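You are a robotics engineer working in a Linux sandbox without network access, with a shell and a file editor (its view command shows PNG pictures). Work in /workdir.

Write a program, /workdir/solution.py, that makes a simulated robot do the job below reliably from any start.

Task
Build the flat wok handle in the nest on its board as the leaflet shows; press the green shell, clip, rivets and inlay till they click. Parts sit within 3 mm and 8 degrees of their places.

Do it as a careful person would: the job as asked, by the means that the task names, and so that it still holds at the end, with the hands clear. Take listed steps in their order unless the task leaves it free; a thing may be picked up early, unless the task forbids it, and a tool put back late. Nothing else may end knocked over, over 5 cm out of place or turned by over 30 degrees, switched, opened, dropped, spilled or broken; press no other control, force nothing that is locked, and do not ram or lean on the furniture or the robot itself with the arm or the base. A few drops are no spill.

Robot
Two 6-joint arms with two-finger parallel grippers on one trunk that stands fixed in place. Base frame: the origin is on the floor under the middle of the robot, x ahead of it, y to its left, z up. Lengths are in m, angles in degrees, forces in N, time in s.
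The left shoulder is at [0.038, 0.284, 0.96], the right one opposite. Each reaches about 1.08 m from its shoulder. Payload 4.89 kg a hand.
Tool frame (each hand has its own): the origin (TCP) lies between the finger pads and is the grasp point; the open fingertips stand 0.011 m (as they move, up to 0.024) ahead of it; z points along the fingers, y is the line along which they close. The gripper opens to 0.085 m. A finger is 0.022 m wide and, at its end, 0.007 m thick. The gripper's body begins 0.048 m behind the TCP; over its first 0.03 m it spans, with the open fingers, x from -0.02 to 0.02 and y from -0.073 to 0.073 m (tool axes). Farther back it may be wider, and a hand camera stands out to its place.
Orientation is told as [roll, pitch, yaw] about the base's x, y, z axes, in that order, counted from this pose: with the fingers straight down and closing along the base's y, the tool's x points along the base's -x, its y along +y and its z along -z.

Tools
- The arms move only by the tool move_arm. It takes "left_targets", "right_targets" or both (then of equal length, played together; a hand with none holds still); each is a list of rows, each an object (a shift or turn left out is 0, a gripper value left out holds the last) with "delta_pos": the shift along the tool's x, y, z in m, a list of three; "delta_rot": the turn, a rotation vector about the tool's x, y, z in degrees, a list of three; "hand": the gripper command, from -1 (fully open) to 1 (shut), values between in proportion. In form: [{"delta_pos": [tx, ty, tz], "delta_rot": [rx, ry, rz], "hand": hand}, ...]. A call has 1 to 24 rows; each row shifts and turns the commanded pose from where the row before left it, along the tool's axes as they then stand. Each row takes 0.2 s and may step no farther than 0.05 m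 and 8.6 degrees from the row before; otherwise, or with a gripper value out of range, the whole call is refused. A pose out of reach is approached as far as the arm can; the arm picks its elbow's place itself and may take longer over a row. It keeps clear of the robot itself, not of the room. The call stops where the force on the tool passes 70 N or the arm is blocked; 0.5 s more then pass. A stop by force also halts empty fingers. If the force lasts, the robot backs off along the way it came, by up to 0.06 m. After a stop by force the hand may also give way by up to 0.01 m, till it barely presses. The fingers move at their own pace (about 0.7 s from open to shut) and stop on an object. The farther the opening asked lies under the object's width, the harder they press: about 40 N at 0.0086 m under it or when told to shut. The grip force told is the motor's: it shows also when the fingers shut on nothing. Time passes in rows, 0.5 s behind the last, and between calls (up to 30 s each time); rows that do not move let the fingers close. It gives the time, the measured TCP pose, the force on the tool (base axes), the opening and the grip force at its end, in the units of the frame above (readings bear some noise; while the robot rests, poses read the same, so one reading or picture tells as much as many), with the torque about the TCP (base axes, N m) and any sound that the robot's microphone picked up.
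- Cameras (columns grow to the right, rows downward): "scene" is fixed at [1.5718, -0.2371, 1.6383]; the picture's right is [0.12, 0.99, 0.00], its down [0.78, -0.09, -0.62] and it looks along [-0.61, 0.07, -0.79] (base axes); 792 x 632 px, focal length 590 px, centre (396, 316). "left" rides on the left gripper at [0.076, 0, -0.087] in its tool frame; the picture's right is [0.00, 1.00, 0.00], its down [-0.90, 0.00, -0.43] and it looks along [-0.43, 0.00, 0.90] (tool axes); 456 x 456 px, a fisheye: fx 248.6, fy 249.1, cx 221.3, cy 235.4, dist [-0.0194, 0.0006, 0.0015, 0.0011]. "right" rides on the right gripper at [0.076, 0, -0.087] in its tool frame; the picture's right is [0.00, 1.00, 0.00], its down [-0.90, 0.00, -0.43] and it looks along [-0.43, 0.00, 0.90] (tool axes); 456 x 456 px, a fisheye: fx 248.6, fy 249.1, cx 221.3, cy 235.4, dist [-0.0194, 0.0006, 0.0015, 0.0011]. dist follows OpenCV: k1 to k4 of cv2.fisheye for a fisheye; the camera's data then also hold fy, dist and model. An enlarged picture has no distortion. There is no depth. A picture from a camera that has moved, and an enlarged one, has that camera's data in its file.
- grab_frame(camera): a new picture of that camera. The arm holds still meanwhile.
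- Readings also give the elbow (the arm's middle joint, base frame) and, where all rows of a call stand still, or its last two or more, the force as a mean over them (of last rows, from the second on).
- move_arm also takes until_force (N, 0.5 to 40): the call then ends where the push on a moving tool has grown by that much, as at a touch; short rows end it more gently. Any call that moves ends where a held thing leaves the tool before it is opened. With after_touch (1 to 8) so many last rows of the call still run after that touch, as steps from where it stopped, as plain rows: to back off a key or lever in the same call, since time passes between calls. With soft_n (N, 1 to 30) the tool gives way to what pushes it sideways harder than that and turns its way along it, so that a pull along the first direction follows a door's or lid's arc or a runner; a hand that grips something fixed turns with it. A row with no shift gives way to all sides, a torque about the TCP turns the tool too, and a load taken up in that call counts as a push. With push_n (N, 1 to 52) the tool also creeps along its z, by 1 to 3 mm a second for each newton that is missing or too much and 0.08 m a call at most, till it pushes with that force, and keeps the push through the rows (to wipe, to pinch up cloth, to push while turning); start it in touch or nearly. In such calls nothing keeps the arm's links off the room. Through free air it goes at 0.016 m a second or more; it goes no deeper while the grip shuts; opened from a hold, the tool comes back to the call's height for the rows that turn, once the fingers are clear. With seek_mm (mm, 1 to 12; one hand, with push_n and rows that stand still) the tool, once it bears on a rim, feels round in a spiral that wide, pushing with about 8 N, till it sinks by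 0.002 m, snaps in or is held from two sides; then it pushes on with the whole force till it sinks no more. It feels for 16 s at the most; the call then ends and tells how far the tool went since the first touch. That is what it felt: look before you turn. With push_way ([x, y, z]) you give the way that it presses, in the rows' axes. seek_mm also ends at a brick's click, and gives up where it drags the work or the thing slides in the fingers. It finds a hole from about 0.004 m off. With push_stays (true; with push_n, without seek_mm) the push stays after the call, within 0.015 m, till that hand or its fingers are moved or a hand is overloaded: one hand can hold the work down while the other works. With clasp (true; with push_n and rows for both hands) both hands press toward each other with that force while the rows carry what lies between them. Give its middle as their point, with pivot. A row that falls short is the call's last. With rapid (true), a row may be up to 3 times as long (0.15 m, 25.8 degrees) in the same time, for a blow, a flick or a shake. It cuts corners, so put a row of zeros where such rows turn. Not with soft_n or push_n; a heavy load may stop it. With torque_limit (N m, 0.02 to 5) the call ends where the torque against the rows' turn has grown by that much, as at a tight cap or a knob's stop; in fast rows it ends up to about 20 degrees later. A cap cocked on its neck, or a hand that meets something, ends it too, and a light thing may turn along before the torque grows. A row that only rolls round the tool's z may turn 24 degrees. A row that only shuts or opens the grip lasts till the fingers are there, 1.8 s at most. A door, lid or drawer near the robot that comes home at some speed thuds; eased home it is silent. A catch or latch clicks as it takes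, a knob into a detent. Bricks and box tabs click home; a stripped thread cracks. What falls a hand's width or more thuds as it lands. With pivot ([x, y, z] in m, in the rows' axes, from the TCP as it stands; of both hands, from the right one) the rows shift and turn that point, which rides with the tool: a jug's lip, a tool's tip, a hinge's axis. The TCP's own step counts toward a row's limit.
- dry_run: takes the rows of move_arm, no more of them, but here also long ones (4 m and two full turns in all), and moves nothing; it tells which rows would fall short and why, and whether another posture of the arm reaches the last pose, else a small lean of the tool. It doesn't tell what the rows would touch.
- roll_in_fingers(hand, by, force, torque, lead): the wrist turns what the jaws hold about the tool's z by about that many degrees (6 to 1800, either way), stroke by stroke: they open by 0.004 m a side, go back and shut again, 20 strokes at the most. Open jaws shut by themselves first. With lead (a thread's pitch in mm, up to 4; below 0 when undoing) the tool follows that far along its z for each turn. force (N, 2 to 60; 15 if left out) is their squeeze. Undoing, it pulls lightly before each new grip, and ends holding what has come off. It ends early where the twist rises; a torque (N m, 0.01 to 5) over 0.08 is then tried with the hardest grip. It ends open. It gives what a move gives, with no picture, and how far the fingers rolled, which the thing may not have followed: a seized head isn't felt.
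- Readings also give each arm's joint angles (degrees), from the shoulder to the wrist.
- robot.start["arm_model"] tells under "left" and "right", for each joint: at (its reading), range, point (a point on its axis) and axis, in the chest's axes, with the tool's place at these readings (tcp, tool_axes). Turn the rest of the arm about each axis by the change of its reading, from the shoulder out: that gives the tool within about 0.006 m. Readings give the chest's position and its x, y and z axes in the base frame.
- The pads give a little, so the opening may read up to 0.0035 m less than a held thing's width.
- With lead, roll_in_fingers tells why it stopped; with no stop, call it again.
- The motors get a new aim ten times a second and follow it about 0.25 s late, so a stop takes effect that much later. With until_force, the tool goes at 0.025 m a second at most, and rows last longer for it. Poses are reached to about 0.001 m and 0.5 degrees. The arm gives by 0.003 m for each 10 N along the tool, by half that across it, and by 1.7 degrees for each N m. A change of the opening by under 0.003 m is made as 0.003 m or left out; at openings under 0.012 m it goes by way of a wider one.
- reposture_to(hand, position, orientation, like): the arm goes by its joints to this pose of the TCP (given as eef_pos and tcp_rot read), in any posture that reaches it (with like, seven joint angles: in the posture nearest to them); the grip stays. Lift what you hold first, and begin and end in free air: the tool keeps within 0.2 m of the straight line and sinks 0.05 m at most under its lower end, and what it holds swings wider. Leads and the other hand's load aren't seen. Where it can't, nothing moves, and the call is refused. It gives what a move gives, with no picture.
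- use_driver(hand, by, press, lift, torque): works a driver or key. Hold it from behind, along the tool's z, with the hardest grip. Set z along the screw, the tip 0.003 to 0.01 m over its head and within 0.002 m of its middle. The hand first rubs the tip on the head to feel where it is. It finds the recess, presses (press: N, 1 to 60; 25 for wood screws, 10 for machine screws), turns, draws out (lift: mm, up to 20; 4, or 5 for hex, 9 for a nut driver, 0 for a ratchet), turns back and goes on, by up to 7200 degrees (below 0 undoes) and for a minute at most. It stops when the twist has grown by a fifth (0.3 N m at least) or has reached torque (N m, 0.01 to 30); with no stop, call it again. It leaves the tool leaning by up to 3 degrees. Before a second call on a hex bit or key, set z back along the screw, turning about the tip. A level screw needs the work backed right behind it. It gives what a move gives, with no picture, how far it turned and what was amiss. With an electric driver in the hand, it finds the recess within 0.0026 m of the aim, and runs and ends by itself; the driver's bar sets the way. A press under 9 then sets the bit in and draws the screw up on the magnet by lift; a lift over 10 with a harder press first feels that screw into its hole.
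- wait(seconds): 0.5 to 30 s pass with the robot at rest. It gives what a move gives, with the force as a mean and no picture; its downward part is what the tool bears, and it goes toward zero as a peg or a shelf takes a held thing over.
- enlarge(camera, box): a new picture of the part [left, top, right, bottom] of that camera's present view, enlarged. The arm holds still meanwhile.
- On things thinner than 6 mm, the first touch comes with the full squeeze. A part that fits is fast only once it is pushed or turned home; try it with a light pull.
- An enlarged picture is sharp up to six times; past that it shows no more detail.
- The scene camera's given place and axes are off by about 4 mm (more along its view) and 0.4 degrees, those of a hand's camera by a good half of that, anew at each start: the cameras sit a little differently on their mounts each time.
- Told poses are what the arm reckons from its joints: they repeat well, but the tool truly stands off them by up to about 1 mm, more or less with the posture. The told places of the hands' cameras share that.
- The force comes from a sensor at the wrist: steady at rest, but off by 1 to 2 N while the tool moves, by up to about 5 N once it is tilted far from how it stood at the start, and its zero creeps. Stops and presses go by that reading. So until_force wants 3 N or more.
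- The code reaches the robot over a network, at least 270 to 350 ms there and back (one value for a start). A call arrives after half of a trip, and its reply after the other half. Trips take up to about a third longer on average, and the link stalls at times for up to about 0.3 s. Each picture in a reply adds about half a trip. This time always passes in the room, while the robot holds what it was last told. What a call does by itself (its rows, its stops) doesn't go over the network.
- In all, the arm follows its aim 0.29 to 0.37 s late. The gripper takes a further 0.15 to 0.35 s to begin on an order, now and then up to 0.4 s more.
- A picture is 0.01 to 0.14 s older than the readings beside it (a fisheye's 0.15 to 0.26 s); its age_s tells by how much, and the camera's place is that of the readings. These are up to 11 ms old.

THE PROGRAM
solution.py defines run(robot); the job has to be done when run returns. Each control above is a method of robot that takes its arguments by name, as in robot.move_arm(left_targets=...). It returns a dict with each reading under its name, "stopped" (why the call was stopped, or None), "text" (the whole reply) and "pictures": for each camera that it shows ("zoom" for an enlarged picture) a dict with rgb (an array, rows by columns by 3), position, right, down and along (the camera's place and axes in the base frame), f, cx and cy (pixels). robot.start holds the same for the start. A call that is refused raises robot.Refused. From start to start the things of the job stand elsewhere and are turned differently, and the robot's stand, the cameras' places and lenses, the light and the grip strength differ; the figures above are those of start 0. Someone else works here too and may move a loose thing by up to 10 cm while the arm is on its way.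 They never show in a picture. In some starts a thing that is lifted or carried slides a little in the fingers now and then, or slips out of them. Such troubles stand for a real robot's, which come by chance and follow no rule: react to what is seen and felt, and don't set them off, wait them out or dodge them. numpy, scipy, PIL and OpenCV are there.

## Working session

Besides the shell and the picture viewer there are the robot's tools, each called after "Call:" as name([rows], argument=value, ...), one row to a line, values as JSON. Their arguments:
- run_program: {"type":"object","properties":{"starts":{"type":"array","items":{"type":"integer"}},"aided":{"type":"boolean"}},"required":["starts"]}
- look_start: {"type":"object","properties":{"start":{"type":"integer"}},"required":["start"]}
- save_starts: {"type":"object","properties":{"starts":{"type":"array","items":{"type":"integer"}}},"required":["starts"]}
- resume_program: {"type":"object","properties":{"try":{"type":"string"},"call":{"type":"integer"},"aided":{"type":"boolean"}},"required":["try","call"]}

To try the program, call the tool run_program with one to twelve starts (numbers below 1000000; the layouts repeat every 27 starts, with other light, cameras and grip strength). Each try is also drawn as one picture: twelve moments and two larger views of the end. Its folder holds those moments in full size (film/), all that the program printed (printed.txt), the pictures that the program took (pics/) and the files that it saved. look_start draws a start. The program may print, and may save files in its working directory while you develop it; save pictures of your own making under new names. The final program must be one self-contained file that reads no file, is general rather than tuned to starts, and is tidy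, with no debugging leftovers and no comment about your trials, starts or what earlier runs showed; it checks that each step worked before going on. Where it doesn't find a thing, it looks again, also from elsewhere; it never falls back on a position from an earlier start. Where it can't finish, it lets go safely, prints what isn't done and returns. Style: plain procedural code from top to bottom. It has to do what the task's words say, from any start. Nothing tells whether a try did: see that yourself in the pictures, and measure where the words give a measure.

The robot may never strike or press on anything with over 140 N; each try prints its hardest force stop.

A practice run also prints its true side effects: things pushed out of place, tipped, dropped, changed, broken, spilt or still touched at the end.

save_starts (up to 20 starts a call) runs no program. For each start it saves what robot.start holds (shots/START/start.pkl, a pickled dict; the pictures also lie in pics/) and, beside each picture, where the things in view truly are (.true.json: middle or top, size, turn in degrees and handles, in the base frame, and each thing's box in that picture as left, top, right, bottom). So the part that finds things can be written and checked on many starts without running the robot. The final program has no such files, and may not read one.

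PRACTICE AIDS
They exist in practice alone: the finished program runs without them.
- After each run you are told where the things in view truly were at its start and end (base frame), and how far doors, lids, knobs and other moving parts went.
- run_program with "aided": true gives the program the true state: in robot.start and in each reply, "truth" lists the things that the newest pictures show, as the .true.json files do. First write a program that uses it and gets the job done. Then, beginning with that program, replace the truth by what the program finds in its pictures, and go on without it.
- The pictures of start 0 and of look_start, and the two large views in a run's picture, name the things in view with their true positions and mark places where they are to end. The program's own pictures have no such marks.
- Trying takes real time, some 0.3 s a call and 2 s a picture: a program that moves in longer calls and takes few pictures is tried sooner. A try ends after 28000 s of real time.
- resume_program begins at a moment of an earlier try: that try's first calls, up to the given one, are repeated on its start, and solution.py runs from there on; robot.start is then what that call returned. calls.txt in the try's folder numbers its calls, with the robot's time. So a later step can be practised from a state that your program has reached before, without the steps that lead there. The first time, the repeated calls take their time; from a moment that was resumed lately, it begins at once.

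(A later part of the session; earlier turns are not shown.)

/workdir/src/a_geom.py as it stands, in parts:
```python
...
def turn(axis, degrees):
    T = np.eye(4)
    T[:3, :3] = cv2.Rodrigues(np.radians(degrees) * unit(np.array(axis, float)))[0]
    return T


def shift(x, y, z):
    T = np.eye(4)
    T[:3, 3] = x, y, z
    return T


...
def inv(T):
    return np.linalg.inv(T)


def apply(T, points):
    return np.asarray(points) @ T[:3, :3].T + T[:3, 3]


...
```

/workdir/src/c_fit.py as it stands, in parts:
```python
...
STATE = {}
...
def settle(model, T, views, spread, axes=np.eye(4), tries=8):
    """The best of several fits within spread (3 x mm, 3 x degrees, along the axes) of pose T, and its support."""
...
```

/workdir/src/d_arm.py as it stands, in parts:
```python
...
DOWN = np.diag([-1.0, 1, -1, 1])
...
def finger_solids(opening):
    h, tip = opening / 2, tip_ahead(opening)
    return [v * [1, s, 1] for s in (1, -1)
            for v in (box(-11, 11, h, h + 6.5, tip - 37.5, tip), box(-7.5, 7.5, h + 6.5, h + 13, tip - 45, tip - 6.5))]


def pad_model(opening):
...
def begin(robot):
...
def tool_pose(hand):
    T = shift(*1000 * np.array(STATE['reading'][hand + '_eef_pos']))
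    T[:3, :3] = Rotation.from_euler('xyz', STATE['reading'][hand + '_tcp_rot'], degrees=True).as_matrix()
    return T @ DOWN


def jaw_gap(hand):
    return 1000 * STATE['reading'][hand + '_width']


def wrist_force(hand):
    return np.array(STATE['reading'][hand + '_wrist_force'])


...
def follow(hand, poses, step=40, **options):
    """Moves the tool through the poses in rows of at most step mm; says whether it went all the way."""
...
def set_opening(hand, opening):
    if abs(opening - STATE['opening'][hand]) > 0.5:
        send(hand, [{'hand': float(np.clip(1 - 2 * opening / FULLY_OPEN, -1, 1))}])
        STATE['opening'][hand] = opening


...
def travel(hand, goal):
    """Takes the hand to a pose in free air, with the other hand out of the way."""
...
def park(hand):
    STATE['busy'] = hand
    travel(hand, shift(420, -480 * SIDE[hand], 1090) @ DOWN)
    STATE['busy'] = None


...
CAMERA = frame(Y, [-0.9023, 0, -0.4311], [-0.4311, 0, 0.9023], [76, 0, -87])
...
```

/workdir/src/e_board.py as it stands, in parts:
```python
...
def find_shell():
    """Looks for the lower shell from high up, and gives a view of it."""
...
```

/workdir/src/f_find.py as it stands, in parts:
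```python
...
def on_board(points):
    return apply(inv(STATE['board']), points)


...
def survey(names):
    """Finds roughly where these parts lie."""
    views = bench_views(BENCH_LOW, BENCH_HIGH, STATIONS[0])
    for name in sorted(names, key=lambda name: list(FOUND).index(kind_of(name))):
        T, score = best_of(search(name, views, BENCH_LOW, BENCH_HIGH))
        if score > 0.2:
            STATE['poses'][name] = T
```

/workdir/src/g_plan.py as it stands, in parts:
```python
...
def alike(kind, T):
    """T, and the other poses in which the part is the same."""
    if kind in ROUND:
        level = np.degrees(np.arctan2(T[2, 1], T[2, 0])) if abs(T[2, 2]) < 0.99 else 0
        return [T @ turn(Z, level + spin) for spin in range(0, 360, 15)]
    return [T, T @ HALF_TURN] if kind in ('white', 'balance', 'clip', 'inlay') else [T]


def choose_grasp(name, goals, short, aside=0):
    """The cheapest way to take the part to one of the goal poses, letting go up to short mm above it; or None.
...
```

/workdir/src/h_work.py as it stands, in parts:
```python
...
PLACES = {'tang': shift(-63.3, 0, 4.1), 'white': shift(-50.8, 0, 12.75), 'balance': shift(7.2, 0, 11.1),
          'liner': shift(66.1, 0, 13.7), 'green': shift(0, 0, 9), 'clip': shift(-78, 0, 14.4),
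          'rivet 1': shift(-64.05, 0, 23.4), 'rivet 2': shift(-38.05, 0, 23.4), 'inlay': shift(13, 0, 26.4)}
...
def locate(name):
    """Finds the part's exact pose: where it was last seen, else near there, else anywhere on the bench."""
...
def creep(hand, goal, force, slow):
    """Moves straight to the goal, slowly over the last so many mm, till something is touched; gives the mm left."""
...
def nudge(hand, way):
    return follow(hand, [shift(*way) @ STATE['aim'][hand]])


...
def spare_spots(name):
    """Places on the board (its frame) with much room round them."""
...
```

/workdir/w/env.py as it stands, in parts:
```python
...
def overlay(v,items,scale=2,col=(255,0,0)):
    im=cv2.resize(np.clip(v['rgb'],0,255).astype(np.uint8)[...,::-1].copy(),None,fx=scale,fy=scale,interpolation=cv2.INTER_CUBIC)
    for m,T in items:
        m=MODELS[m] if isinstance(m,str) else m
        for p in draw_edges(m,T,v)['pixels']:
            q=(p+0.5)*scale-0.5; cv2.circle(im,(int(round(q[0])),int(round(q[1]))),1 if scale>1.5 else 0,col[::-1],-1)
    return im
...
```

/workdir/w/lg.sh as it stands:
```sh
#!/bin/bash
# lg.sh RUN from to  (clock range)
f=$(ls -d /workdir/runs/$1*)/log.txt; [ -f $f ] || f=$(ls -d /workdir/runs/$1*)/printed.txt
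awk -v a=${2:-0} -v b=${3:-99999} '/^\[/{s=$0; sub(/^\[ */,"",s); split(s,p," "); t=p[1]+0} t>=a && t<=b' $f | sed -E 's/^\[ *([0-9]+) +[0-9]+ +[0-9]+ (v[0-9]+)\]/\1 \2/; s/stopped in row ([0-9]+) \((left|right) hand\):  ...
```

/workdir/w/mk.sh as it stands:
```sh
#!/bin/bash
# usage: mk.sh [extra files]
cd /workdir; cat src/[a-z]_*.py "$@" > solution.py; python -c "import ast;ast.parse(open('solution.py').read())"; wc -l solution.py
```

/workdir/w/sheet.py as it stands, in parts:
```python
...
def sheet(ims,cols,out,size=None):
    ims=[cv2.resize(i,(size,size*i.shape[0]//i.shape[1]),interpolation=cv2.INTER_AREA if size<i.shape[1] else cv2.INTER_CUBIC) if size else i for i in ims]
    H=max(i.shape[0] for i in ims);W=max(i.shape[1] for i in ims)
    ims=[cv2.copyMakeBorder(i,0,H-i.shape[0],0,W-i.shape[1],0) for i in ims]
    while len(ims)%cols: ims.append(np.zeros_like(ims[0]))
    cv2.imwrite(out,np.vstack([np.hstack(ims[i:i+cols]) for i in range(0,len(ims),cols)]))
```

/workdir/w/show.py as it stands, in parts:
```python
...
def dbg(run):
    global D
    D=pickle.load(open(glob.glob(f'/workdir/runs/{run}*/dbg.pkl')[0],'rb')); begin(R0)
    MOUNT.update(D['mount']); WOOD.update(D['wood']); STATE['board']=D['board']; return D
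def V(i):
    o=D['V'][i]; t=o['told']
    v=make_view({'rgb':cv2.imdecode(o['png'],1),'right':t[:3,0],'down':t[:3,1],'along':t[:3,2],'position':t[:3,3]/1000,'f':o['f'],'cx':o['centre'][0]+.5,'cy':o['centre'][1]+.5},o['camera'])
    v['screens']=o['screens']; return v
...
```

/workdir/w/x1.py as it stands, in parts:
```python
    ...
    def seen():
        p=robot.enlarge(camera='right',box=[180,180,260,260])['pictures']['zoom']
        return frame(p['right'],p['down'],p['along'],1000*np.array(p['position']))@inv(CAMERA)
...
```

View /workdir/w/a.png

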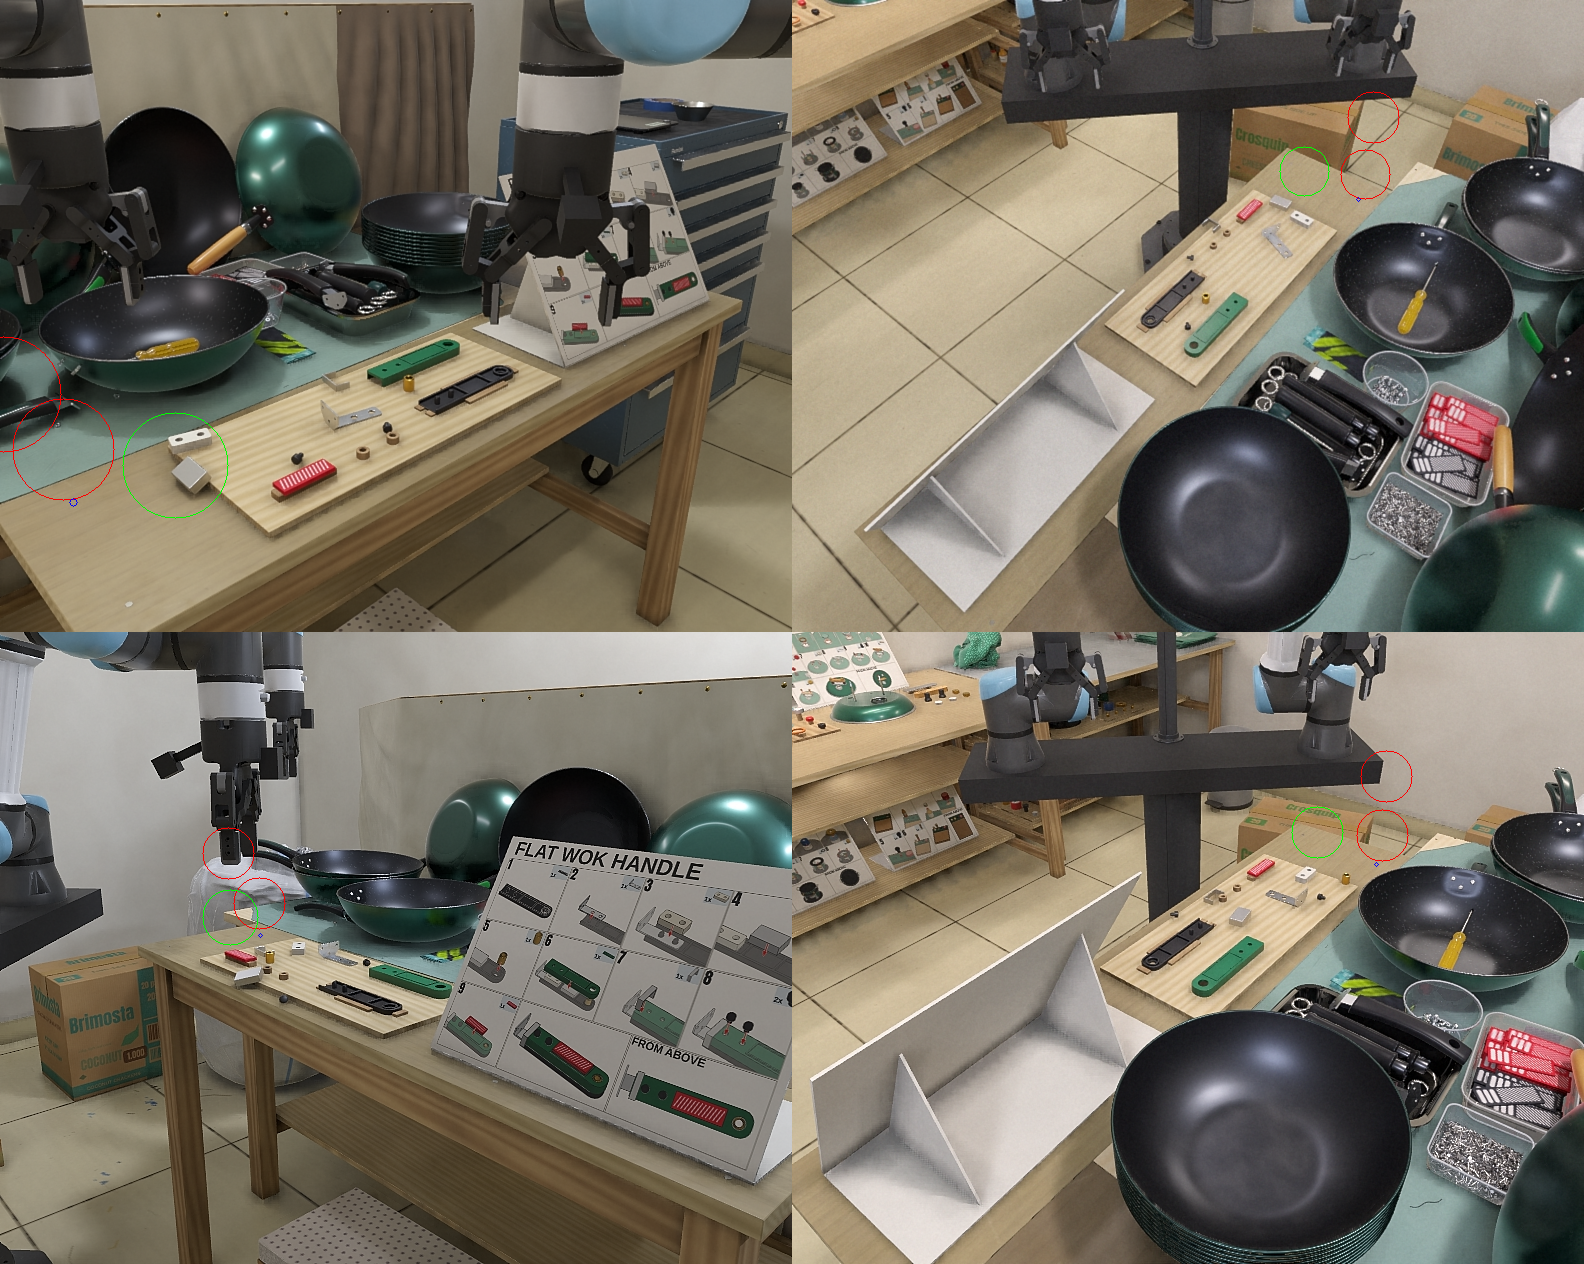

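```bash
cd /workdir && for s in 29 31 33 35 37; do echo == $s; w/lg.sh 013_start$s | awk '/DONE green/{f=1} /DONE rivet 2/{f=0} f' | grep -E "plan|creep|^rivet|^clip|confirm|picked|DONE" | grep -v "creep left 0 .*gap [25][0-9]\.\|gap 0$" | sed 's/ True//; s/creep //; s/confirm/cf/; s/ cost//; s/ grip / /; s/ v[0-9]*//; s/misfit (.*)(/(/;s/ seen.*//' | cut -c1-80 | tr '\n' '|' | sed 's/  */ /g'; echo; done
```

```text
== 29
363 DONE green|370 cf clip 0.85 (-138.4 56.2 5.0) tilt 90|370 plan clip 2 (0.3, 0) None|370 plan clip 24 (1, 0) right 6.2 w 41+7.0/7.0 lean 45>45 (-4.5 0 22.2)|386 picked gap 40.8|397 left 2.8 F (1.5 1.0 1.6) gap 40.8|404 cf clip 0.69 (-25.2 1.0 10.9) tilt 0|404 plan clip 2 (0.3, 0) right 1.7 w 41+7.0/7.0 lean 0>0 (0 0 15.2)|417 picked gap 40.8|432 left 0 F (-0.5 -1.4 5.6) gap 40.8|440 cf clip 0.65 (0.7 -0.1 1.2)|458 cf clip 0.74 (1.3 0 0.3)|458 DONE clip|466 cf rivet 1 0.71 (-261.3 60.4 -3.7) tilt 67|466 plan rivet 1 24 (3, 0) None|466 plan rivet 1 48 (1, 0) None|466 plan rivet 1 144 (1, 0) None|466 plan rivet 1 24 (3, 3.7) right 11.1 w 12+3.2/7.0 lean 54>15 (-7.2 0 28.1)|508 left 0 F (2.0 2.9 1.8) gap 18.0|rivet 1: the fingers did not get hold of it|518 cf rivet 1 0.68 (-263.0 64.8 -3.7) tilt 67|518 plan rivet 1 24 (3, 0) right 9.4 w 12+7.0/7.0 lean 52>15 (-8.2 0 27.1)|537 picked gap 11.5|551 left 3.5 F (1.2 0.2 1.7) gap 11.5|559 cf rivet 1 0.53 (-0.1 -0.2 1.7)|576 cf rivet 1 0.52 (-0.5 -0.2 0.6)|576 DONE rivet 1|583 cf rivet 2 0.62 (180.3 15.6 6.4) tilt 94|583 plan rivet 2 24 (3, 0) right 8.2 w 12+7.0/4.5 lean 19>75 (-8.8 0 25.1)|rivet 2: the fingers did not get hold of it|605 cf rivet 2 0.63 (185.9 20.7 6.5) tilt 94|605 plan rivet 2 24 (3, 0) None|605 plan rivet 2 48 (1, 0) right 0 w 12+7.0/7.0 lean 4>4 (-2.9 0 23.3)|rivet 2: the fingers did not get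 hold of it|626 cf rivet 2 0.57 (193.7 24.3 6.5) tilt 94|626 plan rivet 2 24 (3, 0) None|626 plan rivet 2 48 (1, 0) right 0.9 w 12+7.0/7.0 lean 6>6 (-2.9 0 22.8)|642 picked gap 12.0|651 left 3.2 F (0.8 0.2 1.0) gap 12.0|658 cf rivet 2 0.62 (-11.7 -3.3 6.4) tilt 94|658 plan rivet 2 24 (3, 0) right 8.2 w 12+7.0/4.5 lean 19>75 (-8.8 0 25.1)|674 picked gap 11.5|686 left 2.4 F (1.3 5.4 3.2) gap 11.2|696 cf rivet 2 0.48 (0.6 0.2 1.6)|713 cf rivet 2 0.50 (0.6 -0.2 0.5)|
== 31
342 DONE green|350 cf clip 0.82 (-198.4 -26.1 4.9) tilt 90|350 plan clip 2 (0.3, 0) None|350 plan clip 24 (1, 0) right 6.3 w 41+7.0/7.0 lean 30>60 (1.5 0 23.2)|367 picked gap 40.9|381 left 4.2 F (1.0 1.2 0.8) gap 40.9|391 cf clip 0.70 (-25.3 0.4 10.8) tilt 0|391 plan clip 2 (0.3, 0) right 1.7 w 41+7.0/7.0 lean 0>0 (0 0 15.2)|406 picked gap 40.9|417 left 0 F (-1.1 -2.0 6.5) gap 40.9|425 cf clip 0.63 (0.9 0.4 0.8)|444 cf clip 0.71 (1.1 0.4 -0.4)|444 DONE clip|452 cf rivet 1 0.59 (-125.3 59.1 6.4) tilt 94|452 plan rivet 1 24 (3, 0) right 8.4 w 12+7.0/7.0 lean 9>85 (10.9 0 23.6)|474 picked gap 11.2|490 left 3.8 F (0.1 0.2 1.1) gap 4.0|rivet 1: it slipped out of the fingers|500 cf rivet 1 False 08 (0.9 0.4 2.8)|530 cf rivet 1 0.61 (81.5 137.3 -3.7) tilt 67|530 plan rivet 1 24 (3, 0) right 10.4 w 12+3.2/4.5 lean 14>65 (-9.6 0 25.6)|542 left 0 F (0.2 -0.7 1.1) gap 18.0|545 picked gap 10.5|557 left 0 F (1.2 2.4 6.0) gap 10.5|567 cf rivet 1 0.54 (0.1 0.3 1.2)|585 cf rivet 1 0.70 (-0.2 0.1 -0.3)|585 DONE rivet 1|rivet 2: it was not found|645 cf rivet 2 0.72 (-308.3 -42.6 -3.7) tilt 67|645 plan rivet 2 24 (3, 0) right 3.1 w 12+7.0/7.0 lean 12>55 (8.4 0 25.0)|662 picked gap 11.5|675 left 0 F (1.2 0 4.5) gap 11.5|684 cf rivet 2 0.50 (0.4 0.3 0.7)|703 cf rivet 2 0.54 (0.8 0 0.1)|
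== 33
324 DONE green|334 cf clip 0.85 (-225.4 57.6 4.9) tilt 90|334 plan clip 2 (0.3, 0) None|334 plan clip 24 (1, 0) None|334 plan clip 16 (1, 0) right 1.0 w 41+7.0/7.0 lean 0>0 (0.0 0 20.2)|350 picked gap 40.8|359 left 2.3 F (-0.7 -0.3 1.4) gap 40.8|366 cf clip 0.79 (-25.8 -0.6 4.9) tilt 90|366 plan clip 2 (0.3, 0) right 8.5 w 41+7.0/7.0 lean 60>30 (-7.5 0 20.2)|380 picked gap 40.8|392 left 6.0 F (0.8 0.2 2.2) gap 40.8|400 cf clip 0.65 (1.6 0.4 1.0)|418 cf clip 0.68 (1.4 0.1 0)|418 DONE clip|425 cf rivet 1 0.68 (-194.4 90.5 6.4) tilt 94|425 plan rivet 1 24 (3, 0) None|425 plan rivet 1 48 (1, 0) right 0.1 w 12+7.0/7.0 lean 6>6 (2.9 0 22.8)|443 picked gap 11.6|452 left 3.1 F (0.1 0.3 1.3) gap 11.6|460 cf rivet 1 0.62 (-13.7 -3.5 6.4) tilt 94|460 plan rivet 1 24 (3, 0) right 8.0 w 12+7.0/7.0 lean 9>85 (11.9 0 23.6)|477 picked gap 11.6|489 left 0 F (0.6 3.0 1.9) gap 11.6|499 cf rivet 1 0.50 (-0.4 -0.3 1.5)|518 cf rivet 1 0.52 (-0.4 0.1 0)|518 DONE rivet 1|525 cf rivet 2 0.64 (80.1 101.1 6.4) tilt 94|525 plan rivet 2 24 (3, 0) None|525 plan rivet 2 48 (1, 0) left 1.4 w 12+7.0/7.0 lean 4>4 (-2.9 0 23.3)|552 picked gap 11.6|560 left 3.3 F (0.4 -0.1 1.6) gap 11.6|567 cf rivet 2 0.61 (-12.2 -3.6 6.3) tilt 94|567 plan rivet 2 24 (3, 0) right 8.6 w 12+7.0/3.2 lean 14>80 (10.9 0 24.8)|rivet 2: the fingers did not get hold of it|597 cf rivet 2 0.63 (-11.4 6.1 6.3) tilt 94|597 plan rivet 2 24 (3, 0) right 7.9 w 12+7.0/3.2 lean 14>80 (10.9 0 24.8)|612 picked gap 11.2|626 left 0 F (0.6 3.4 3.3) gap 11.2|636 cf rivet 2 0.46 (0.6 -0.2 1.3)|655 cf rivet 2 0.50 (0.6 -0.2 0.4)|
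== 35
330 DONE green|338 cf clip 0.81 (211.8 8.4 5.0) tilt 90|338 plan clip 2 (0.3, 0) None|338 plan clip 24 (1, 0) None|338 plan clip 16 (1, 0) right 5.8 w 2+7.0/7.0 lean 15>15 (1.5 -10.0 24.2)|351 left 0 F (-0.3 0.9 -0.2) gap 16.0|354 picked gap 2.0|363 left 2.7 F (0.3 0.6 1.4) gap 2.0|371 cf clip 0.80 (-21.6 8.3 5.0) tilt 90|371 plan clip 2 (0.3, 0) right 8.3 w 41+7.0/7.0 lean 60>30 (-7.5 0 20.2)|388 picked gap 40.8|400 left 21.5 F (0.9 -1.5 1.6) gap 40.8|407 left 21.3 F (0.8 -1.5 2.1) gap 40.8|413 left 21.1 F (1.4 -1.9 0.6) gap 40.8|420 left 21.6 F (0.7 -1.9 1.7) gap 40.8|429 left 0 F (-0.1 -2.0 4.5) gap 40.8|439 cf clip 0.71 (1.2 -0.2 0.6)|457 cf clip 0.68 (1.3 0 -0.1)|457 DONE clip|465 cf rivet 1 0.64 (-268.8 -69.4 -3.6) tilt 67|465 plan rivet 1 24 (3, 0) right 6.0 w 12+7.0/7.0 lean 53>15 (-7.2 0 28.1)|488 picked gap 11.6|504 left 0 F (-0.5 -1.0 4.7) gap 11.6|513 cf rivet 1 0.50 (0.1 -0.2 1.1)|530 cf rivet 1 0.52 (-0.6 -0.2 0.5)|530 DONE rivet 1|537 cf rivet 2 0.67 (-86.3 -3.9 6.5) tilt 94|537 plan rivet 2 24 (3, 0) right 8.1 w 12+7.0/4.5 lean 19>75 (-8.8 0 25.1)|554 picked gap 11.6|564 left 0 F (1.3 -1.5 7.6) gap 11.6|574 cf rivet 2 0.49 (0.3 -0.2 2.1)|592 cf rivet 2 0.51 (0.6 -0.2 0.2)|
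== 37
350 DONE green|358 cf clip 0.85 (-242.4 -47.5 5.0) tilt 90|358 plan clip 2 (0.3, 0) None|358 plan clip 24 (1, 0) None|358 plan clip 16 (1, 0) right 1.7 w 41+7.0/7.0 lean 0>0 (4.5 0 20.2)|375 picked gap 40.8|384 left 2.9 F (-0.1 0.1 1.2) gap 40.8|392 cf clip 0.81 (-18.5 16.1 4.9) tilt 90|392 plan clip 2 (0.3, 0) right 8.4 w 41+7.0/7.0 lean 60>30 (-7.5 0 20.2)|408 picked gap 40.8|420 left 0 F (-0.7 -1.8 1.3) gap 40.8|428 cf clip 0.71 (1.9 -0.1 1.2)|446 cf clip 0.67 (1.3 -0.1 0.2)|446 DONE clip|454 cf rivet 1 0.68 (-184.0 89.0 6.5) tilt 94|454 plan rivet 1 24 (3, 0) None|454 plan rivet 1 48 (1, 0) right 0.2 w 12+7.0/7.0 lean 16>5 (-2.7 0 22.3)|473 picked gap 12.5|480 left 2.3 F (0.3 0.8 1.9) gap 12.5|488 cf rivet 1 0.64 (-3.4 3.7 5.4) tilt 67|488 plan rivet 1 24 (3, 0) right 3.3 w 12+7.0/7.0 lean 17>50 (-7.2 0 26.2)|503 picked gap 12.0|512 left 6.0 F (-2.9 -3.6 -1.7) gap 12.0|521 cf rivet 1 0.40 (-2.1 2.5 3.2)|521 plan rivet 1 24 (3, 0) right 0.2 w 12+7.0/7.0 lean 3>0 (4.0 0 25.2)|533 picked gap 11.5|541 left 10.2 F (0.0 0.9 1.4) gap 11.5|547 left 10.2 F (0.3 0.7 1.0) gap 11.5|555 left 3.4 F (-0.6 1.7 1.2) gap 11.5|562 cf rivet 1 0.51 (-0.5 -0.3 2.1)|579 cf rivet 1 0.48 (-0.9 -0.4 0.9)|579 DONE rivet 1|585 cf rivet 2 False 0.22 (-5.7 -47.4 7.4) tilt 180|600 cf rivet 2 0.64 (-10.9 -46.7 6.5) tilt 94|600 plan rivet 2 24 (3, 0) right 9.4 w 12+4.5/7.0 lean 14>80 (-9.9 0 24.8)|rivet 2: the fingers did not get hold of it|624 cf rivet 2 0.66 (-16.8 -49.6 6.5) tilt 94|624 plan rivet 2 24 (3, 0) right 10.0 w 12+4.5/7.0 lean 19>75 (9.8 0 25.1)|642 picked gap 11.5|653 left 9.6 F (-5.5 -2.8 -1.4) gap 11.5|660 left 9.5 F (-6.1 -2.6 -2.2) gap 11.5|667 left 9.6 F (-5.5 -2.9 -2.4) gap 11.5|675 left 9.4 F (-5.6 -3.4 -2.2) gap 11.5|681 left 9.3 F (-5.5 -2.9 -2.1) gap 11.5|rivet 2: it does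 not go into its place|694 cf rivet 2 False 0.10 (-45.0 -7.9 28.6)|724 cf rivet 2 0.52 (151.3 142.2 -2.5) tilt 94|724 plan rivet 2 24 (3, 0) None|724 plan rivet 2 48 (1, 0) right 1.0 w 12+7.0/7.0 lean 29>2 (1.4 0 24.6)|743 picked gap 12.0|752 left 1.6 F (-0.4 1.1 0.9) gap 12.0|759 cf rivet 2 0.66 (-12.5 -3.3 5.3) tilt 67|759 plan rivet 2 24 (3, 0) right 3.1 w 12+7.0/7.0 lean 12>55 (8.4 0 25.0)|775 picked gap 11.5|787 left 9.7 F (-2.3 2.1 1.0) gap 11.5|794 left 9.6 F (-2.3 1.7 1.3) gap 11.5|803 left 9.6 F (-2.8 1.6 1.7) gap 11.5|810 left 9.6 F (-2.0 1.8 1.7) gap 11.5|817 left 9.4 F (-2.2 1.8 1.2) gap 11.5|rivet 2: it does not go into its place|826 left 0 F (0.0 1.9 1.7) gap 11.5|834 cf rivet 2 0.62 (-13.1 -4.9 5.4) tilt 67|834 plan rivet 2 24 (3, 0) right 3.1 w 12+7.0/7.0 lean 12>55 (8.4 0 25.0)|848 picked gap 11.5|863 left 8.9 F (-2.8 1.6 1.7) gap 11.5|870 left 9.0 F (-3.2 1.6 1.2) gap 11.5|877 left 8.7 F (-2.4 1.5 1.5) gap 11.5|884 left 8.9 F (-2.6 1.5 0.9) gap 11.5|892 left 8.9 F (-2.8 1.5 1.7) gap 11.5|rivet 2: it does not go into its place|902 left 0 F (0.3 1.5 1.8) gap 11.5|910 cf rivet 2 0.64 (-11.4 -3.9 5.3) tilt 67|910 plan rivet 2 24 (3, 0) right 3.1 w 12+7.0/7.0 lean 12>55 (8.4 0 25.0)|923 picked gap 11.5|937 left 9.0 F (-2.2 1.5 1.0) gap 11.5|943 left 8.9 F (-2.2 1.8 1.2) gap 11.5|950 left 8.7 F (-2.4 1.5 1.5) gap 11.5|956 left 9.1 F (-2.6 1.8 1.0) gap 11.5|962 left 9.0 F (-2.4 1.4 0.6) gap 11.5|rivet 2: it does not go into its place|972 left 0 F (0.3 1.8 1.0) gap 11.5|980 cf rivet 2 0.62 (-10.9 -3.7 5.4) tilt 67|980 plan rivet 2 24 (3, 0) right 3.0 w 12+7.0/7.0 lean 12>55 (8.4 0 25.0)|994 picked gap 11.5|1006 left 8.8 F (-2.3 2.6 1.8) gap 11.5|1016 left 9.0 F (-2.3 2.4 1.5) gap 11.5|1026 left 9.2 F (-1.6 2.5 1.8) gap 11.5|1032 left 9.2 F (-2.1 2.5 1.9) gap 11.5|1038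 left 8.8 F (-1.9 2.8 1.3) gap 11.5|rivet 2: it does not go into its place|1048 left 0 F (-0.1 1.3 1.9) gap 11.5|
```

```bash
cd /workdir && w/lg.sh 013_start29 583 642 | grep -v None$; awk '$2>590 && $2<643' runs/013_start29/calls.txt | tr '\n' ';'; echo; awk '$2>718 && $2<750' runs/013_start31/calls.txt | tr '\n' ';'; python w/show.py 013_start29 93-100 400
```

```text
583 v95 confirm rivet 2 True 0.62 (180.3 15.6 6.4) tilt 94
583 v95 plan rivet 2 24 (3, 0) right cost 8.2 w 12+7.0/4.5 lean 19>75 grip (-8.8 0 25.1)
595 v96   creep left 0 F (1.0 0.8 0.3) gap 26.0
rivet 2: the fingers did not get hold of it
605 v98 confirm rivet 2 True 0.63 (185.9 20.7 6.5) tilt 94
605 v98 plan rivet 2 48 (1, 0) right cost 0 w 12+7.0/7.0 lean 4>4 grip (-2.9 0 23.3)
616 v99   creep left 0 F (0.4 -0.2 0.4) gap 26.0
rivet 2: the fingers did not get hold of it
626 v101 confirm rivet 2 True 0.57 (193.7 24.3 6.5) tilt 94
626 v101 plan rivet 2 48 (1, 0) right cost 0.9 w 12+7.0/7.0 lean 6>6 grip (-2.9 0 22.8)
639 v102   creep left 0 F (0.3 -0.4 0.3) gap 26.0
642 v102   picked gap 12.0 seen 0.62 off (-0.7 -0.3 0)
284 591.2 s move_arm;285 594.8 s move_arm;286 597.1 s move_arm;287 599.1 s move_arm;288 600.3 s move_arm;289 602.3 s move_arm;290 602.6 s enlarge;291 604.6 s move_arm;292 604.9 s enlarge;293 610.9 s move_arm;294 611.3 s enlarge;295 612.9 s move_arm;296 616.4 s move_arm;297 618.6 s move_arm;298 620.6 s move_arm;299 621.7 s move_arm;300 623.8 s move_arm;301 624.1 s enlarge;302 626.1 s move_arm;303 626.4 s enlarge;304 633.6 s move_arm;305 633.9 s enlarge;306 635.5 s move_arm;307 639.0 s move_arm;308 640.6 s move_arm;309 641.9 s move_arm;
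370 719.3 s move_arm;371 722.9 s move_arm;372 724.6 s move_arm;373 726.7 s move_arm;374 728.0 s move_arm;375 730.3 s move_arm;376 730.8 s enlarge;377 732.8 s move_arm;378 733.3 s enlarge;379 736.7 s move_arm;380 737.2 s enlarge;381 738.8 s move_arm;382 742.4 s move_arm;383 744.4 s move_arm;384 746.5 s move_arm;385 747.8 s move_arm;386 749.9 s move_arm;
```

View /workdir/w/a.png

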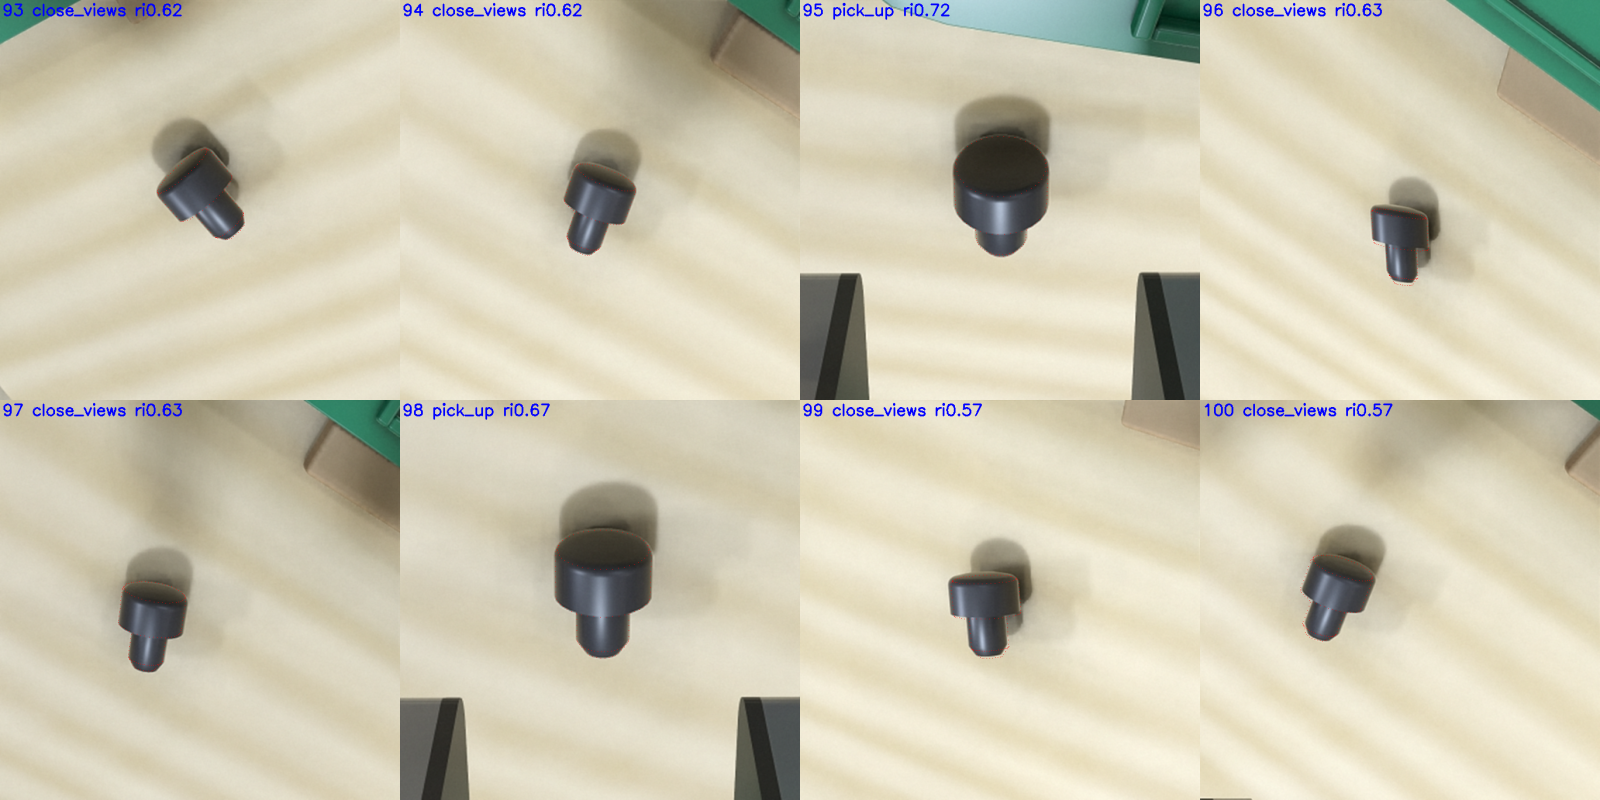

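```bash
cd /workdir && cat > w/e1.py <<'E'

import time
def _f(v): return '(' + ' '.join('%.1f' % x for x in np.ravel(v)) + ')'
def run(robot):
    begin(robot)
    log=open('log.txt','w')
    def P(*a): print(*a,file=log,flush=True)
    park('left'); far=find_shell()
    B=STATE['board']
    survey(PLACES)
    hand='right'
    # gap behaviour on the inlay
    T=STATE['poses']['inlay']
    G=T@turn(Z,180*(np.cos(np.radians(yaw_(T)))<0))@DOWN@shift(0,0,-24.9)
    set_opening(hand,38); travel(hand,shift(0,0,30)@G); follow(hand,[G],10)
    for goal in (15,15,19,0,15):
        t=STATE['reading']['clock']
        set_opening(hand,goal); r=STATE['reading']
        out=['%.1f:%.1f/%.0f'%(r['clock']-t,jaw_gap(hand),r[hand+'_grasp_force'])]
        for _ in range(3):
            r=STATE['reading']=robot.wait(seconds=0.5); out.append('%.1f:%.1f/%.0f'%(r['clock']-t,jaw_gap(hand),r[hand+'_grasp_force']))
        set_opening(hand,38); P('inlay',goal,*out,'open %.1f'%jaw_gap(hand))
    nudge(hand,40*Z)
    # pad shape
    spot=apply(B,spare_spots('clip')[0]); P('spot',_f(on_board(spot)))
    for opening in (0,26):
        set_opening(hand,opening)
        for lean,skew in ((0,0),(15,0),(30,0),(45,0),(60,0),(0,25)) if opening==0 else ((0,0),(45,0)):
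            A=turn(Z,45)@turn(Y,-lean)@turn(X,skew)@turn(Z,180)@DOWN
            pts=np.vstack(finger_solids(opening)[::2])@A[:3,:3].T
            G=shift(*spot-pts[:,2].min()*Z)@A
            travel(hand,shift(0,0,14)@G)
            f0=np.array(robot.wait(seconds=0.5)[hand+'_wrist_force'])
            creep(hand,shift(0,0,-5)@G,4,10)
            res=[]
            for k in range(3):
                nudge(hand,-1*Z)
                STATE['reading']=robot.wait(seconds=0.5)
                Tn=tool_pose(hand); low=apply(Tn,np.vstack(finger_solids(jaw_gap(hand))[::2]))[:,2].min()-759
                res.append('%.2f@%.1fN'%(low,(wrist_force(hand)-f0)[2]))
            P('pad',opening,lean,skew,*res); nudge(hand,20*Z)
    # rivet grips
    for name in ('rivet 1','rivet 2'):
      for goal in (3,3,8,0):
        try:
            locate(name); plan=choose_grasp(name,[STATE['poses'][name]]+alike('rivet',STATE['poses'][name]),1)
            if plan is None or plan['hand']!='right': continue
            G=plan['from']@plan['grip']
            set_opening(hand,26); travel(hand,shift(0,0,30)@G); creep(hand,G,5,5)
            t=STATE['reading']['clock']
            set_opening(hand,goal); r=STATE['reading']
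            out=['%.1f:%.1f/%.0f'%(r['clock']-t,jaw_gap(hand),r[hand+'_grasp_force'])]
            for _ in range(3):
                r=STATE['reading']=robot.wait(seconds=0.5); out.append('%.1f:%.1f/%.0f'%(r['clock']-t,jaw_gap(hand),r[hand+'_grasp_force']))
            set_opening(hand,26); P(name,goal,*out); nudge(hand,40*Z)
        except Trouble as e: P(e)
def yaw_(T): return np.degrees(np.arctan2(T[1,0],T[0,0]))
E
w/mk.sh w/e1.py
```

```text
1716 solution.py
```

Call:
run_program(starts=[29,31])

```text
start 29: the program ran to its end; ended at 360 s after 202 calls; force stops 0; side effects: none; picture: runs/014_start29/film.png
truly, at the start (base frame, m): bracket tang middle [0.817, -0.022, 0.772], turned 84.0 degrees; white heat block middle [0.61, 0.125, 0.765], turned 176.0 degrees; balance block middle [0.612, -0.06, 0.762], turned -37.0 degrees; brass hole liner middle [0.634, 0.029, 0.769], turned 91.0 degrees; green upper shell middle [0.926, -0.119, 0.767], turned -48.0 degrees; steel neck clip middle [0.687, 0.113, 0.764], turned -126.0 degrees; black push rivet middle [0.884, -0.141, 0.765], turned 170.0 degrees; black push rivet middle [0.603, 0.202, 0.755], turned 176.0 degrees; red grip inlay middle [0.573, 0.049, 0.771], turned -45.0 degrees; speckled wok middle [0.876, 0.308, 0.794], turned -29.0 degrees; screwdriver middle [0.859, 0.332, 0.773], turned 51.0 degrees; wok handle middle [0.673, 0.447, 0.759], turned -39.0 degrees; handle parts board middle [0.746, -0.025, 0.759], turned -45.0 degrees; black lower shell middle [0.803, -0.145, 0.766], turned -45.0 degrees; patterned rag middle [0.957, 0.147, 0.752], its own corners [[0.919, 0.09, 0.755], [0.898, 0.12, 0.753], [0.992, 0.202, 0.753], [1.014, 0.172, 0.755]], 41% lying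 open
truly, at the end (base frame, m): bracket tang middle [0.817, -0.021, 0.772], turned 84.0 degrees; white heat block middle [0.61, 0.125, 0.765], turned 176.0 degrees; balance block middle [0.611, -0.062, 0.762], turned -40.0 degrees; brass hole liner middle [0.634, 0.029, 0.769], turned 91.0 degrees; green upper shell middle [0.926, -0.119, 0.767], turned -48.0 degrees; steel neck clip middle [0.687, 0.113, 0.764], turned -126.0 degrees; black push rivet middle [0.889, -0.145, 0.765], turned -47.0 degrees; black push rivet middle [0.606, 0.202, 0.756], turned 173.0 degrees; red grip inlay middle [0.572, 0.049, 0.771], turned -45.0 degrees; speckled wok middle [0.876, 0.308, 0.794], turned -29.0 degrees; handle parts board middle [0.746, -0.025, 0.759], turned -45.0 degrees; screwdriver middle [0.859, 0.332, 0.773], turned 51.0 degrees; wok handle middle [0.673, 0.447, 0.759], turned -39.0 degrees; patterned rag middle [0.957, 0.147, 0.752], its own corners [[0.919, 0.09, 0.755], [0.898, 0.12, 0.753], [0.992, 0.202, 0.753], [1.014, 0.172, 0.755]], 41% lying open; black lower shell middle [0.803, -0.145, 0.766], turned -45.0 degrees; clear screw tub middle [1.053, 0.206, 0.78], turned -45.0 degrees
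truly, parts that move: tie rod end cap slides from 0 (shut) to 80 (open) mm: -0 at the start, -0 to -0 on the way, -0 at the end

start 31: the program ran to its end; ended at 443 s after 289 calls; force stops 0; side effects: none; picture: runs/014_start31/film.png
truly, at the start (base frame, m): bracket tang middle [0.75, 0.064, 0.772], turned -45.0 degrees; white heat block middle [0.626, -0.049, 0.765], turned 72.0 degrees; balance block middle [0.92, -0.025, 0.763], turned 3.0 degrees; brass hole liner middle [0.737, 0.135, 0.769], turned -86.0 degrees; green upper shell middle [0.877, -0.07, 0.767], turned -45.0 degrees; steel neck clip middle [0.588, 0.099, 0.764], turned 78.0 degrees; black push rivet middle [0.702, 0.104, 0.765], turned -142.0 degrees; black push rivet middle [0.499, 0.165, 0.755], turned -94.0 degrees; red grip inlay middle [0.573, 0.05, 0.771], turned -45.0 degrees; wok handle middle [0.673, 0.447, 0.759], turned -39.0 degrees; speckled wok middle [0.876, 0.308, 0.794], turned -29.0 degrees; black lower shell middle [0.803, -0.145, 0.766], turned -45.0 degrees; screwdriver middle [0.858, 0.332, 0.773], turned 51.0 degrees; handle parts board middle [0.746, -0.024, 0.759], turned -45.0 degrees
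truly, at the end (base frame, m): bracket tang middle [0.75, 0.064, 0.772], turned -45.0 degrees; white heat block middle [0.626, -0.049, 0.765], turned 72.0 degrees; balance block middle [0.92, -0.024, 0.763], turned 3.0 degrees; brass hole liner middle [0.737, 0.135, 0.769], turned -86.0 degrees; green upper shell middle [0.877, -0.07, 0.767], turned -45.0 degrees; steel neck clip middle [0.588, 0.098, 0.764], turned 78.0 degrees; black push rivet middle [0.697, 0.107, 0.765], turned 145.0 degrees; black push rivet middle [0.499, 0.165, 0.755], turned -94.0 degrees; red grip inlay middle [0.572, 0.049, 0.771], turned -45.0 degrees; handle parts board middle [0.746, -0.024, 0.759], turned -45.0 degrees; black lower shell middle [0.803, -0.145, 0.766], turned -45.0 degrees; wok handle middle [0.673, 0.447, 0.759], turned -39.0 degrees; ring-handled wok middle [0.635, 0.658, 0.825], turned -23.0 degrees; speckled riveted wok middle [0.651, 0.648, 0.806], turned -21.0 degrees
```

```bash
cd /workdir; cat runs/014_start*/log.txt
```

```text
inlay 15 1.5:14.7/0 2.9:14.7/0 4.3:14.7/0 5.6:14.7/0 open 38.0
inlay 15 1.5:14.7/0 2.9:14.7/0 4.2:14.7/0 5.6:15.2/1 open 38.0
inlay 19 1.5:19.2/0 2.9:19.2/0 4.2:19.2/0 5.6:19.2/0 open 38.0
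inlay 0 1.8:0.0/24 3.1:0.0/24 4.5:0.0/24 5.8:0.0/24 open 38.0
inlay 15 1.8:14.7/0 3.2:14.7/0 4.8:14.7/0 6.1:14.7/0 open 38.0
spot (-16.0 -3.0 0.0)
pad 0 0 0 -1.91@2.6N -2.00@4.6N -2.00@6.5N
pad 0 15 0 -1.38@3.7N -1.38@5.9N -1.38@7.8N
pad 0 30 0 -1.28@3.5N -1.28@5.7N -1.39@7.4N
pad 0 45 0 -1.34@3.4N -1.31@5.3N -1.29@7.3N
pad 0 60 0 -0.97@2.8N -0.94@4.8N -1.02@7.4N
pad 0 0 25 -2.47@3.8N -2.46@6.0N -2.46@8.1N
pad 26 0 0 -1.34@3.2N -1.31@5.4N -1.41@7.3N
pad 26 45 0 -0.90@3.5N -0.88@5.6N -0.96@7.3N
rivet 1 3 1.9:12.5/24 3.3:12.5/25 4.6:12.5/24 5.9:12.5/24
rivet 1 3 1.5:12.0/28 2.8:12.0/28 4.2:12.0/28 5.5:12.0/28
rivet 1 8 2.2:12.5/16 3.5:12.5/15 4.9:12.5/15 6.2:12.5/16
rivet 1 0 1.8:12.0/33 3.1:12.0/34 4.4:12.0/34 5.7:12.0/34
rivet 2 8 2.4:7.5/1 3.8:7.5/1 5.1:7.5/1 6.5:7.5/0
inlay 15 2.1:15.5/1 3.5:15.5/1 4.9:15.5/0 6.3:15.5/0 open 38.4
inlay 15 1.8:13.6/0 3.2:13.6/0 4.6:13.6/0 6.0:13.6/0 open 38.4
inlay 19 1.6:18.3/0 3.1:18.3/0 4.4:18.3/0 5.9:18.3/0 open 38.4
inlay 0 2.0:0.0/23 3.5:0.0/23 4.9:0.0/24 6.3:0.0/23 open 38.1
inlay 15 1.6:14.9/0 3.1:14.9/0 4.5:14.9/0 5.9:14.9/0 open 38.1
spot (-16.0 -3.0 0.0)
pad 0 0 0 -2.29@2.2N -2.37@4.2N -2.37@6.5N
pad 0 15 0 -2.02@2.8N -2.02@4.6N -2.02@6.8N
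pad 0 30 0 -2.09@2.6N -2.09@5.0N -2.09@6.6N
pad 0 45 0 -1.63@2.7N -1.71@4.6N -1.71@6.9N
pad 0 60 0 -1.37@3.1N -1.34@4.6N -1.39@7.0N
pad 0 0 25 -3.28@3.1N -3.28@5.5N -3.38@7.8N
pad 26 0 0 -2.05@2.9N -2.05@4.9N -2.13@6.9N
pad 26 45 0 -1.50@3.1N -1.48@5.4N -1.49@7.5N
rivet 1 3 1.9:12.4/21 3.3:12.4/20 4.9:12.4/20 6.3:12.4/21
rivet 1 3 1.6:11.5/24 3.1:11.5/24 4.5:11.5/24 5.9:11.5/24
rivet 1 8 1.7:7.1/0 3.2:7.1/0 4.6:7.1/0 6.0:7.1/1
rivet 1 0 1.9:0.0/19 3.2:0.0/19 4.6:0.0/19 6.1:0.0/19
it was not found
it was not found
it was not found
it was not found
```

```bash
cd /workdir && cat > w/c4.py <<'E'
exec(open('/workdir/w/show.py').read().split("if __name__")[0])
ims=[]
for run in ('013_start29','013_start33'):
    dbg(run); seen=set()
    for i,o in enumerate(D['V']):
        if o['by']=='bring' and o['before']['load']['kind'] not in seen:
            k=o['before']['load']['kind']; seen.add(k)
            v=dict(V(i),screens=[]); tool=o['told']@inv(CAMERA); m=pad_model(o['gap'])
            T,s=settle(m,tool,[v],(.3,.3,3,.1,.1,.1),tool)
            print(run,i,k,'%.1f'%o['gap'],(inv(tool)@T)[:3,3],'%.2f'%s)
            if run.endswith('29') and k in('tang','white','rivet','clip'): ims.append(overlay(v,[(m,tool)],2))
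sheet(ims,2,'/workdir/w/a.png',760)
E
python w/c4.py
```

```text
013_start29 25 tang 2.0 [-0.02 -0.07 -0.64] 0.22
013_start29 33 white 23.2 [-0.13 -0.07 -0.36] 0.26
013_start29 45 balance 26.7 [-0.17  0.02 -0.16] 0.29
013_start29 53 liner 14.7 [-0.05  0.28 -0.4 ] 0.32
013_start29 69 clip 40.8 [-0.17  0.08  1.32] 0.28
013_start29 87 rivet 11.5 [-0.04  0.28 -0.47] 0.27
013_start29 115 inlay 22.7 [-0.08  0.06 -0.37] 0.19
013_start33 25 tang 2.0 [-0.04  0.   -0.66] 0.24
013_start33 33 white 47.9 [-0.26 -0.03  0.08] 0.46
013_start33 40 balance 26.9 [-0.1   0.05 -0.26] 0.20
013_start33 48 liner 14.8 [-0.04  0.32 -0.37] 0.34
013_start33 64 clip 40.8 [-0.26 -0.13  0.03] 0.39
013_start33 77 rivet 11.6 [-0.01  0.06 -0.51] 0.22
013_start33 106 inlay 23.1 [-0.05  0.23 -0.4 ] 0.21
```

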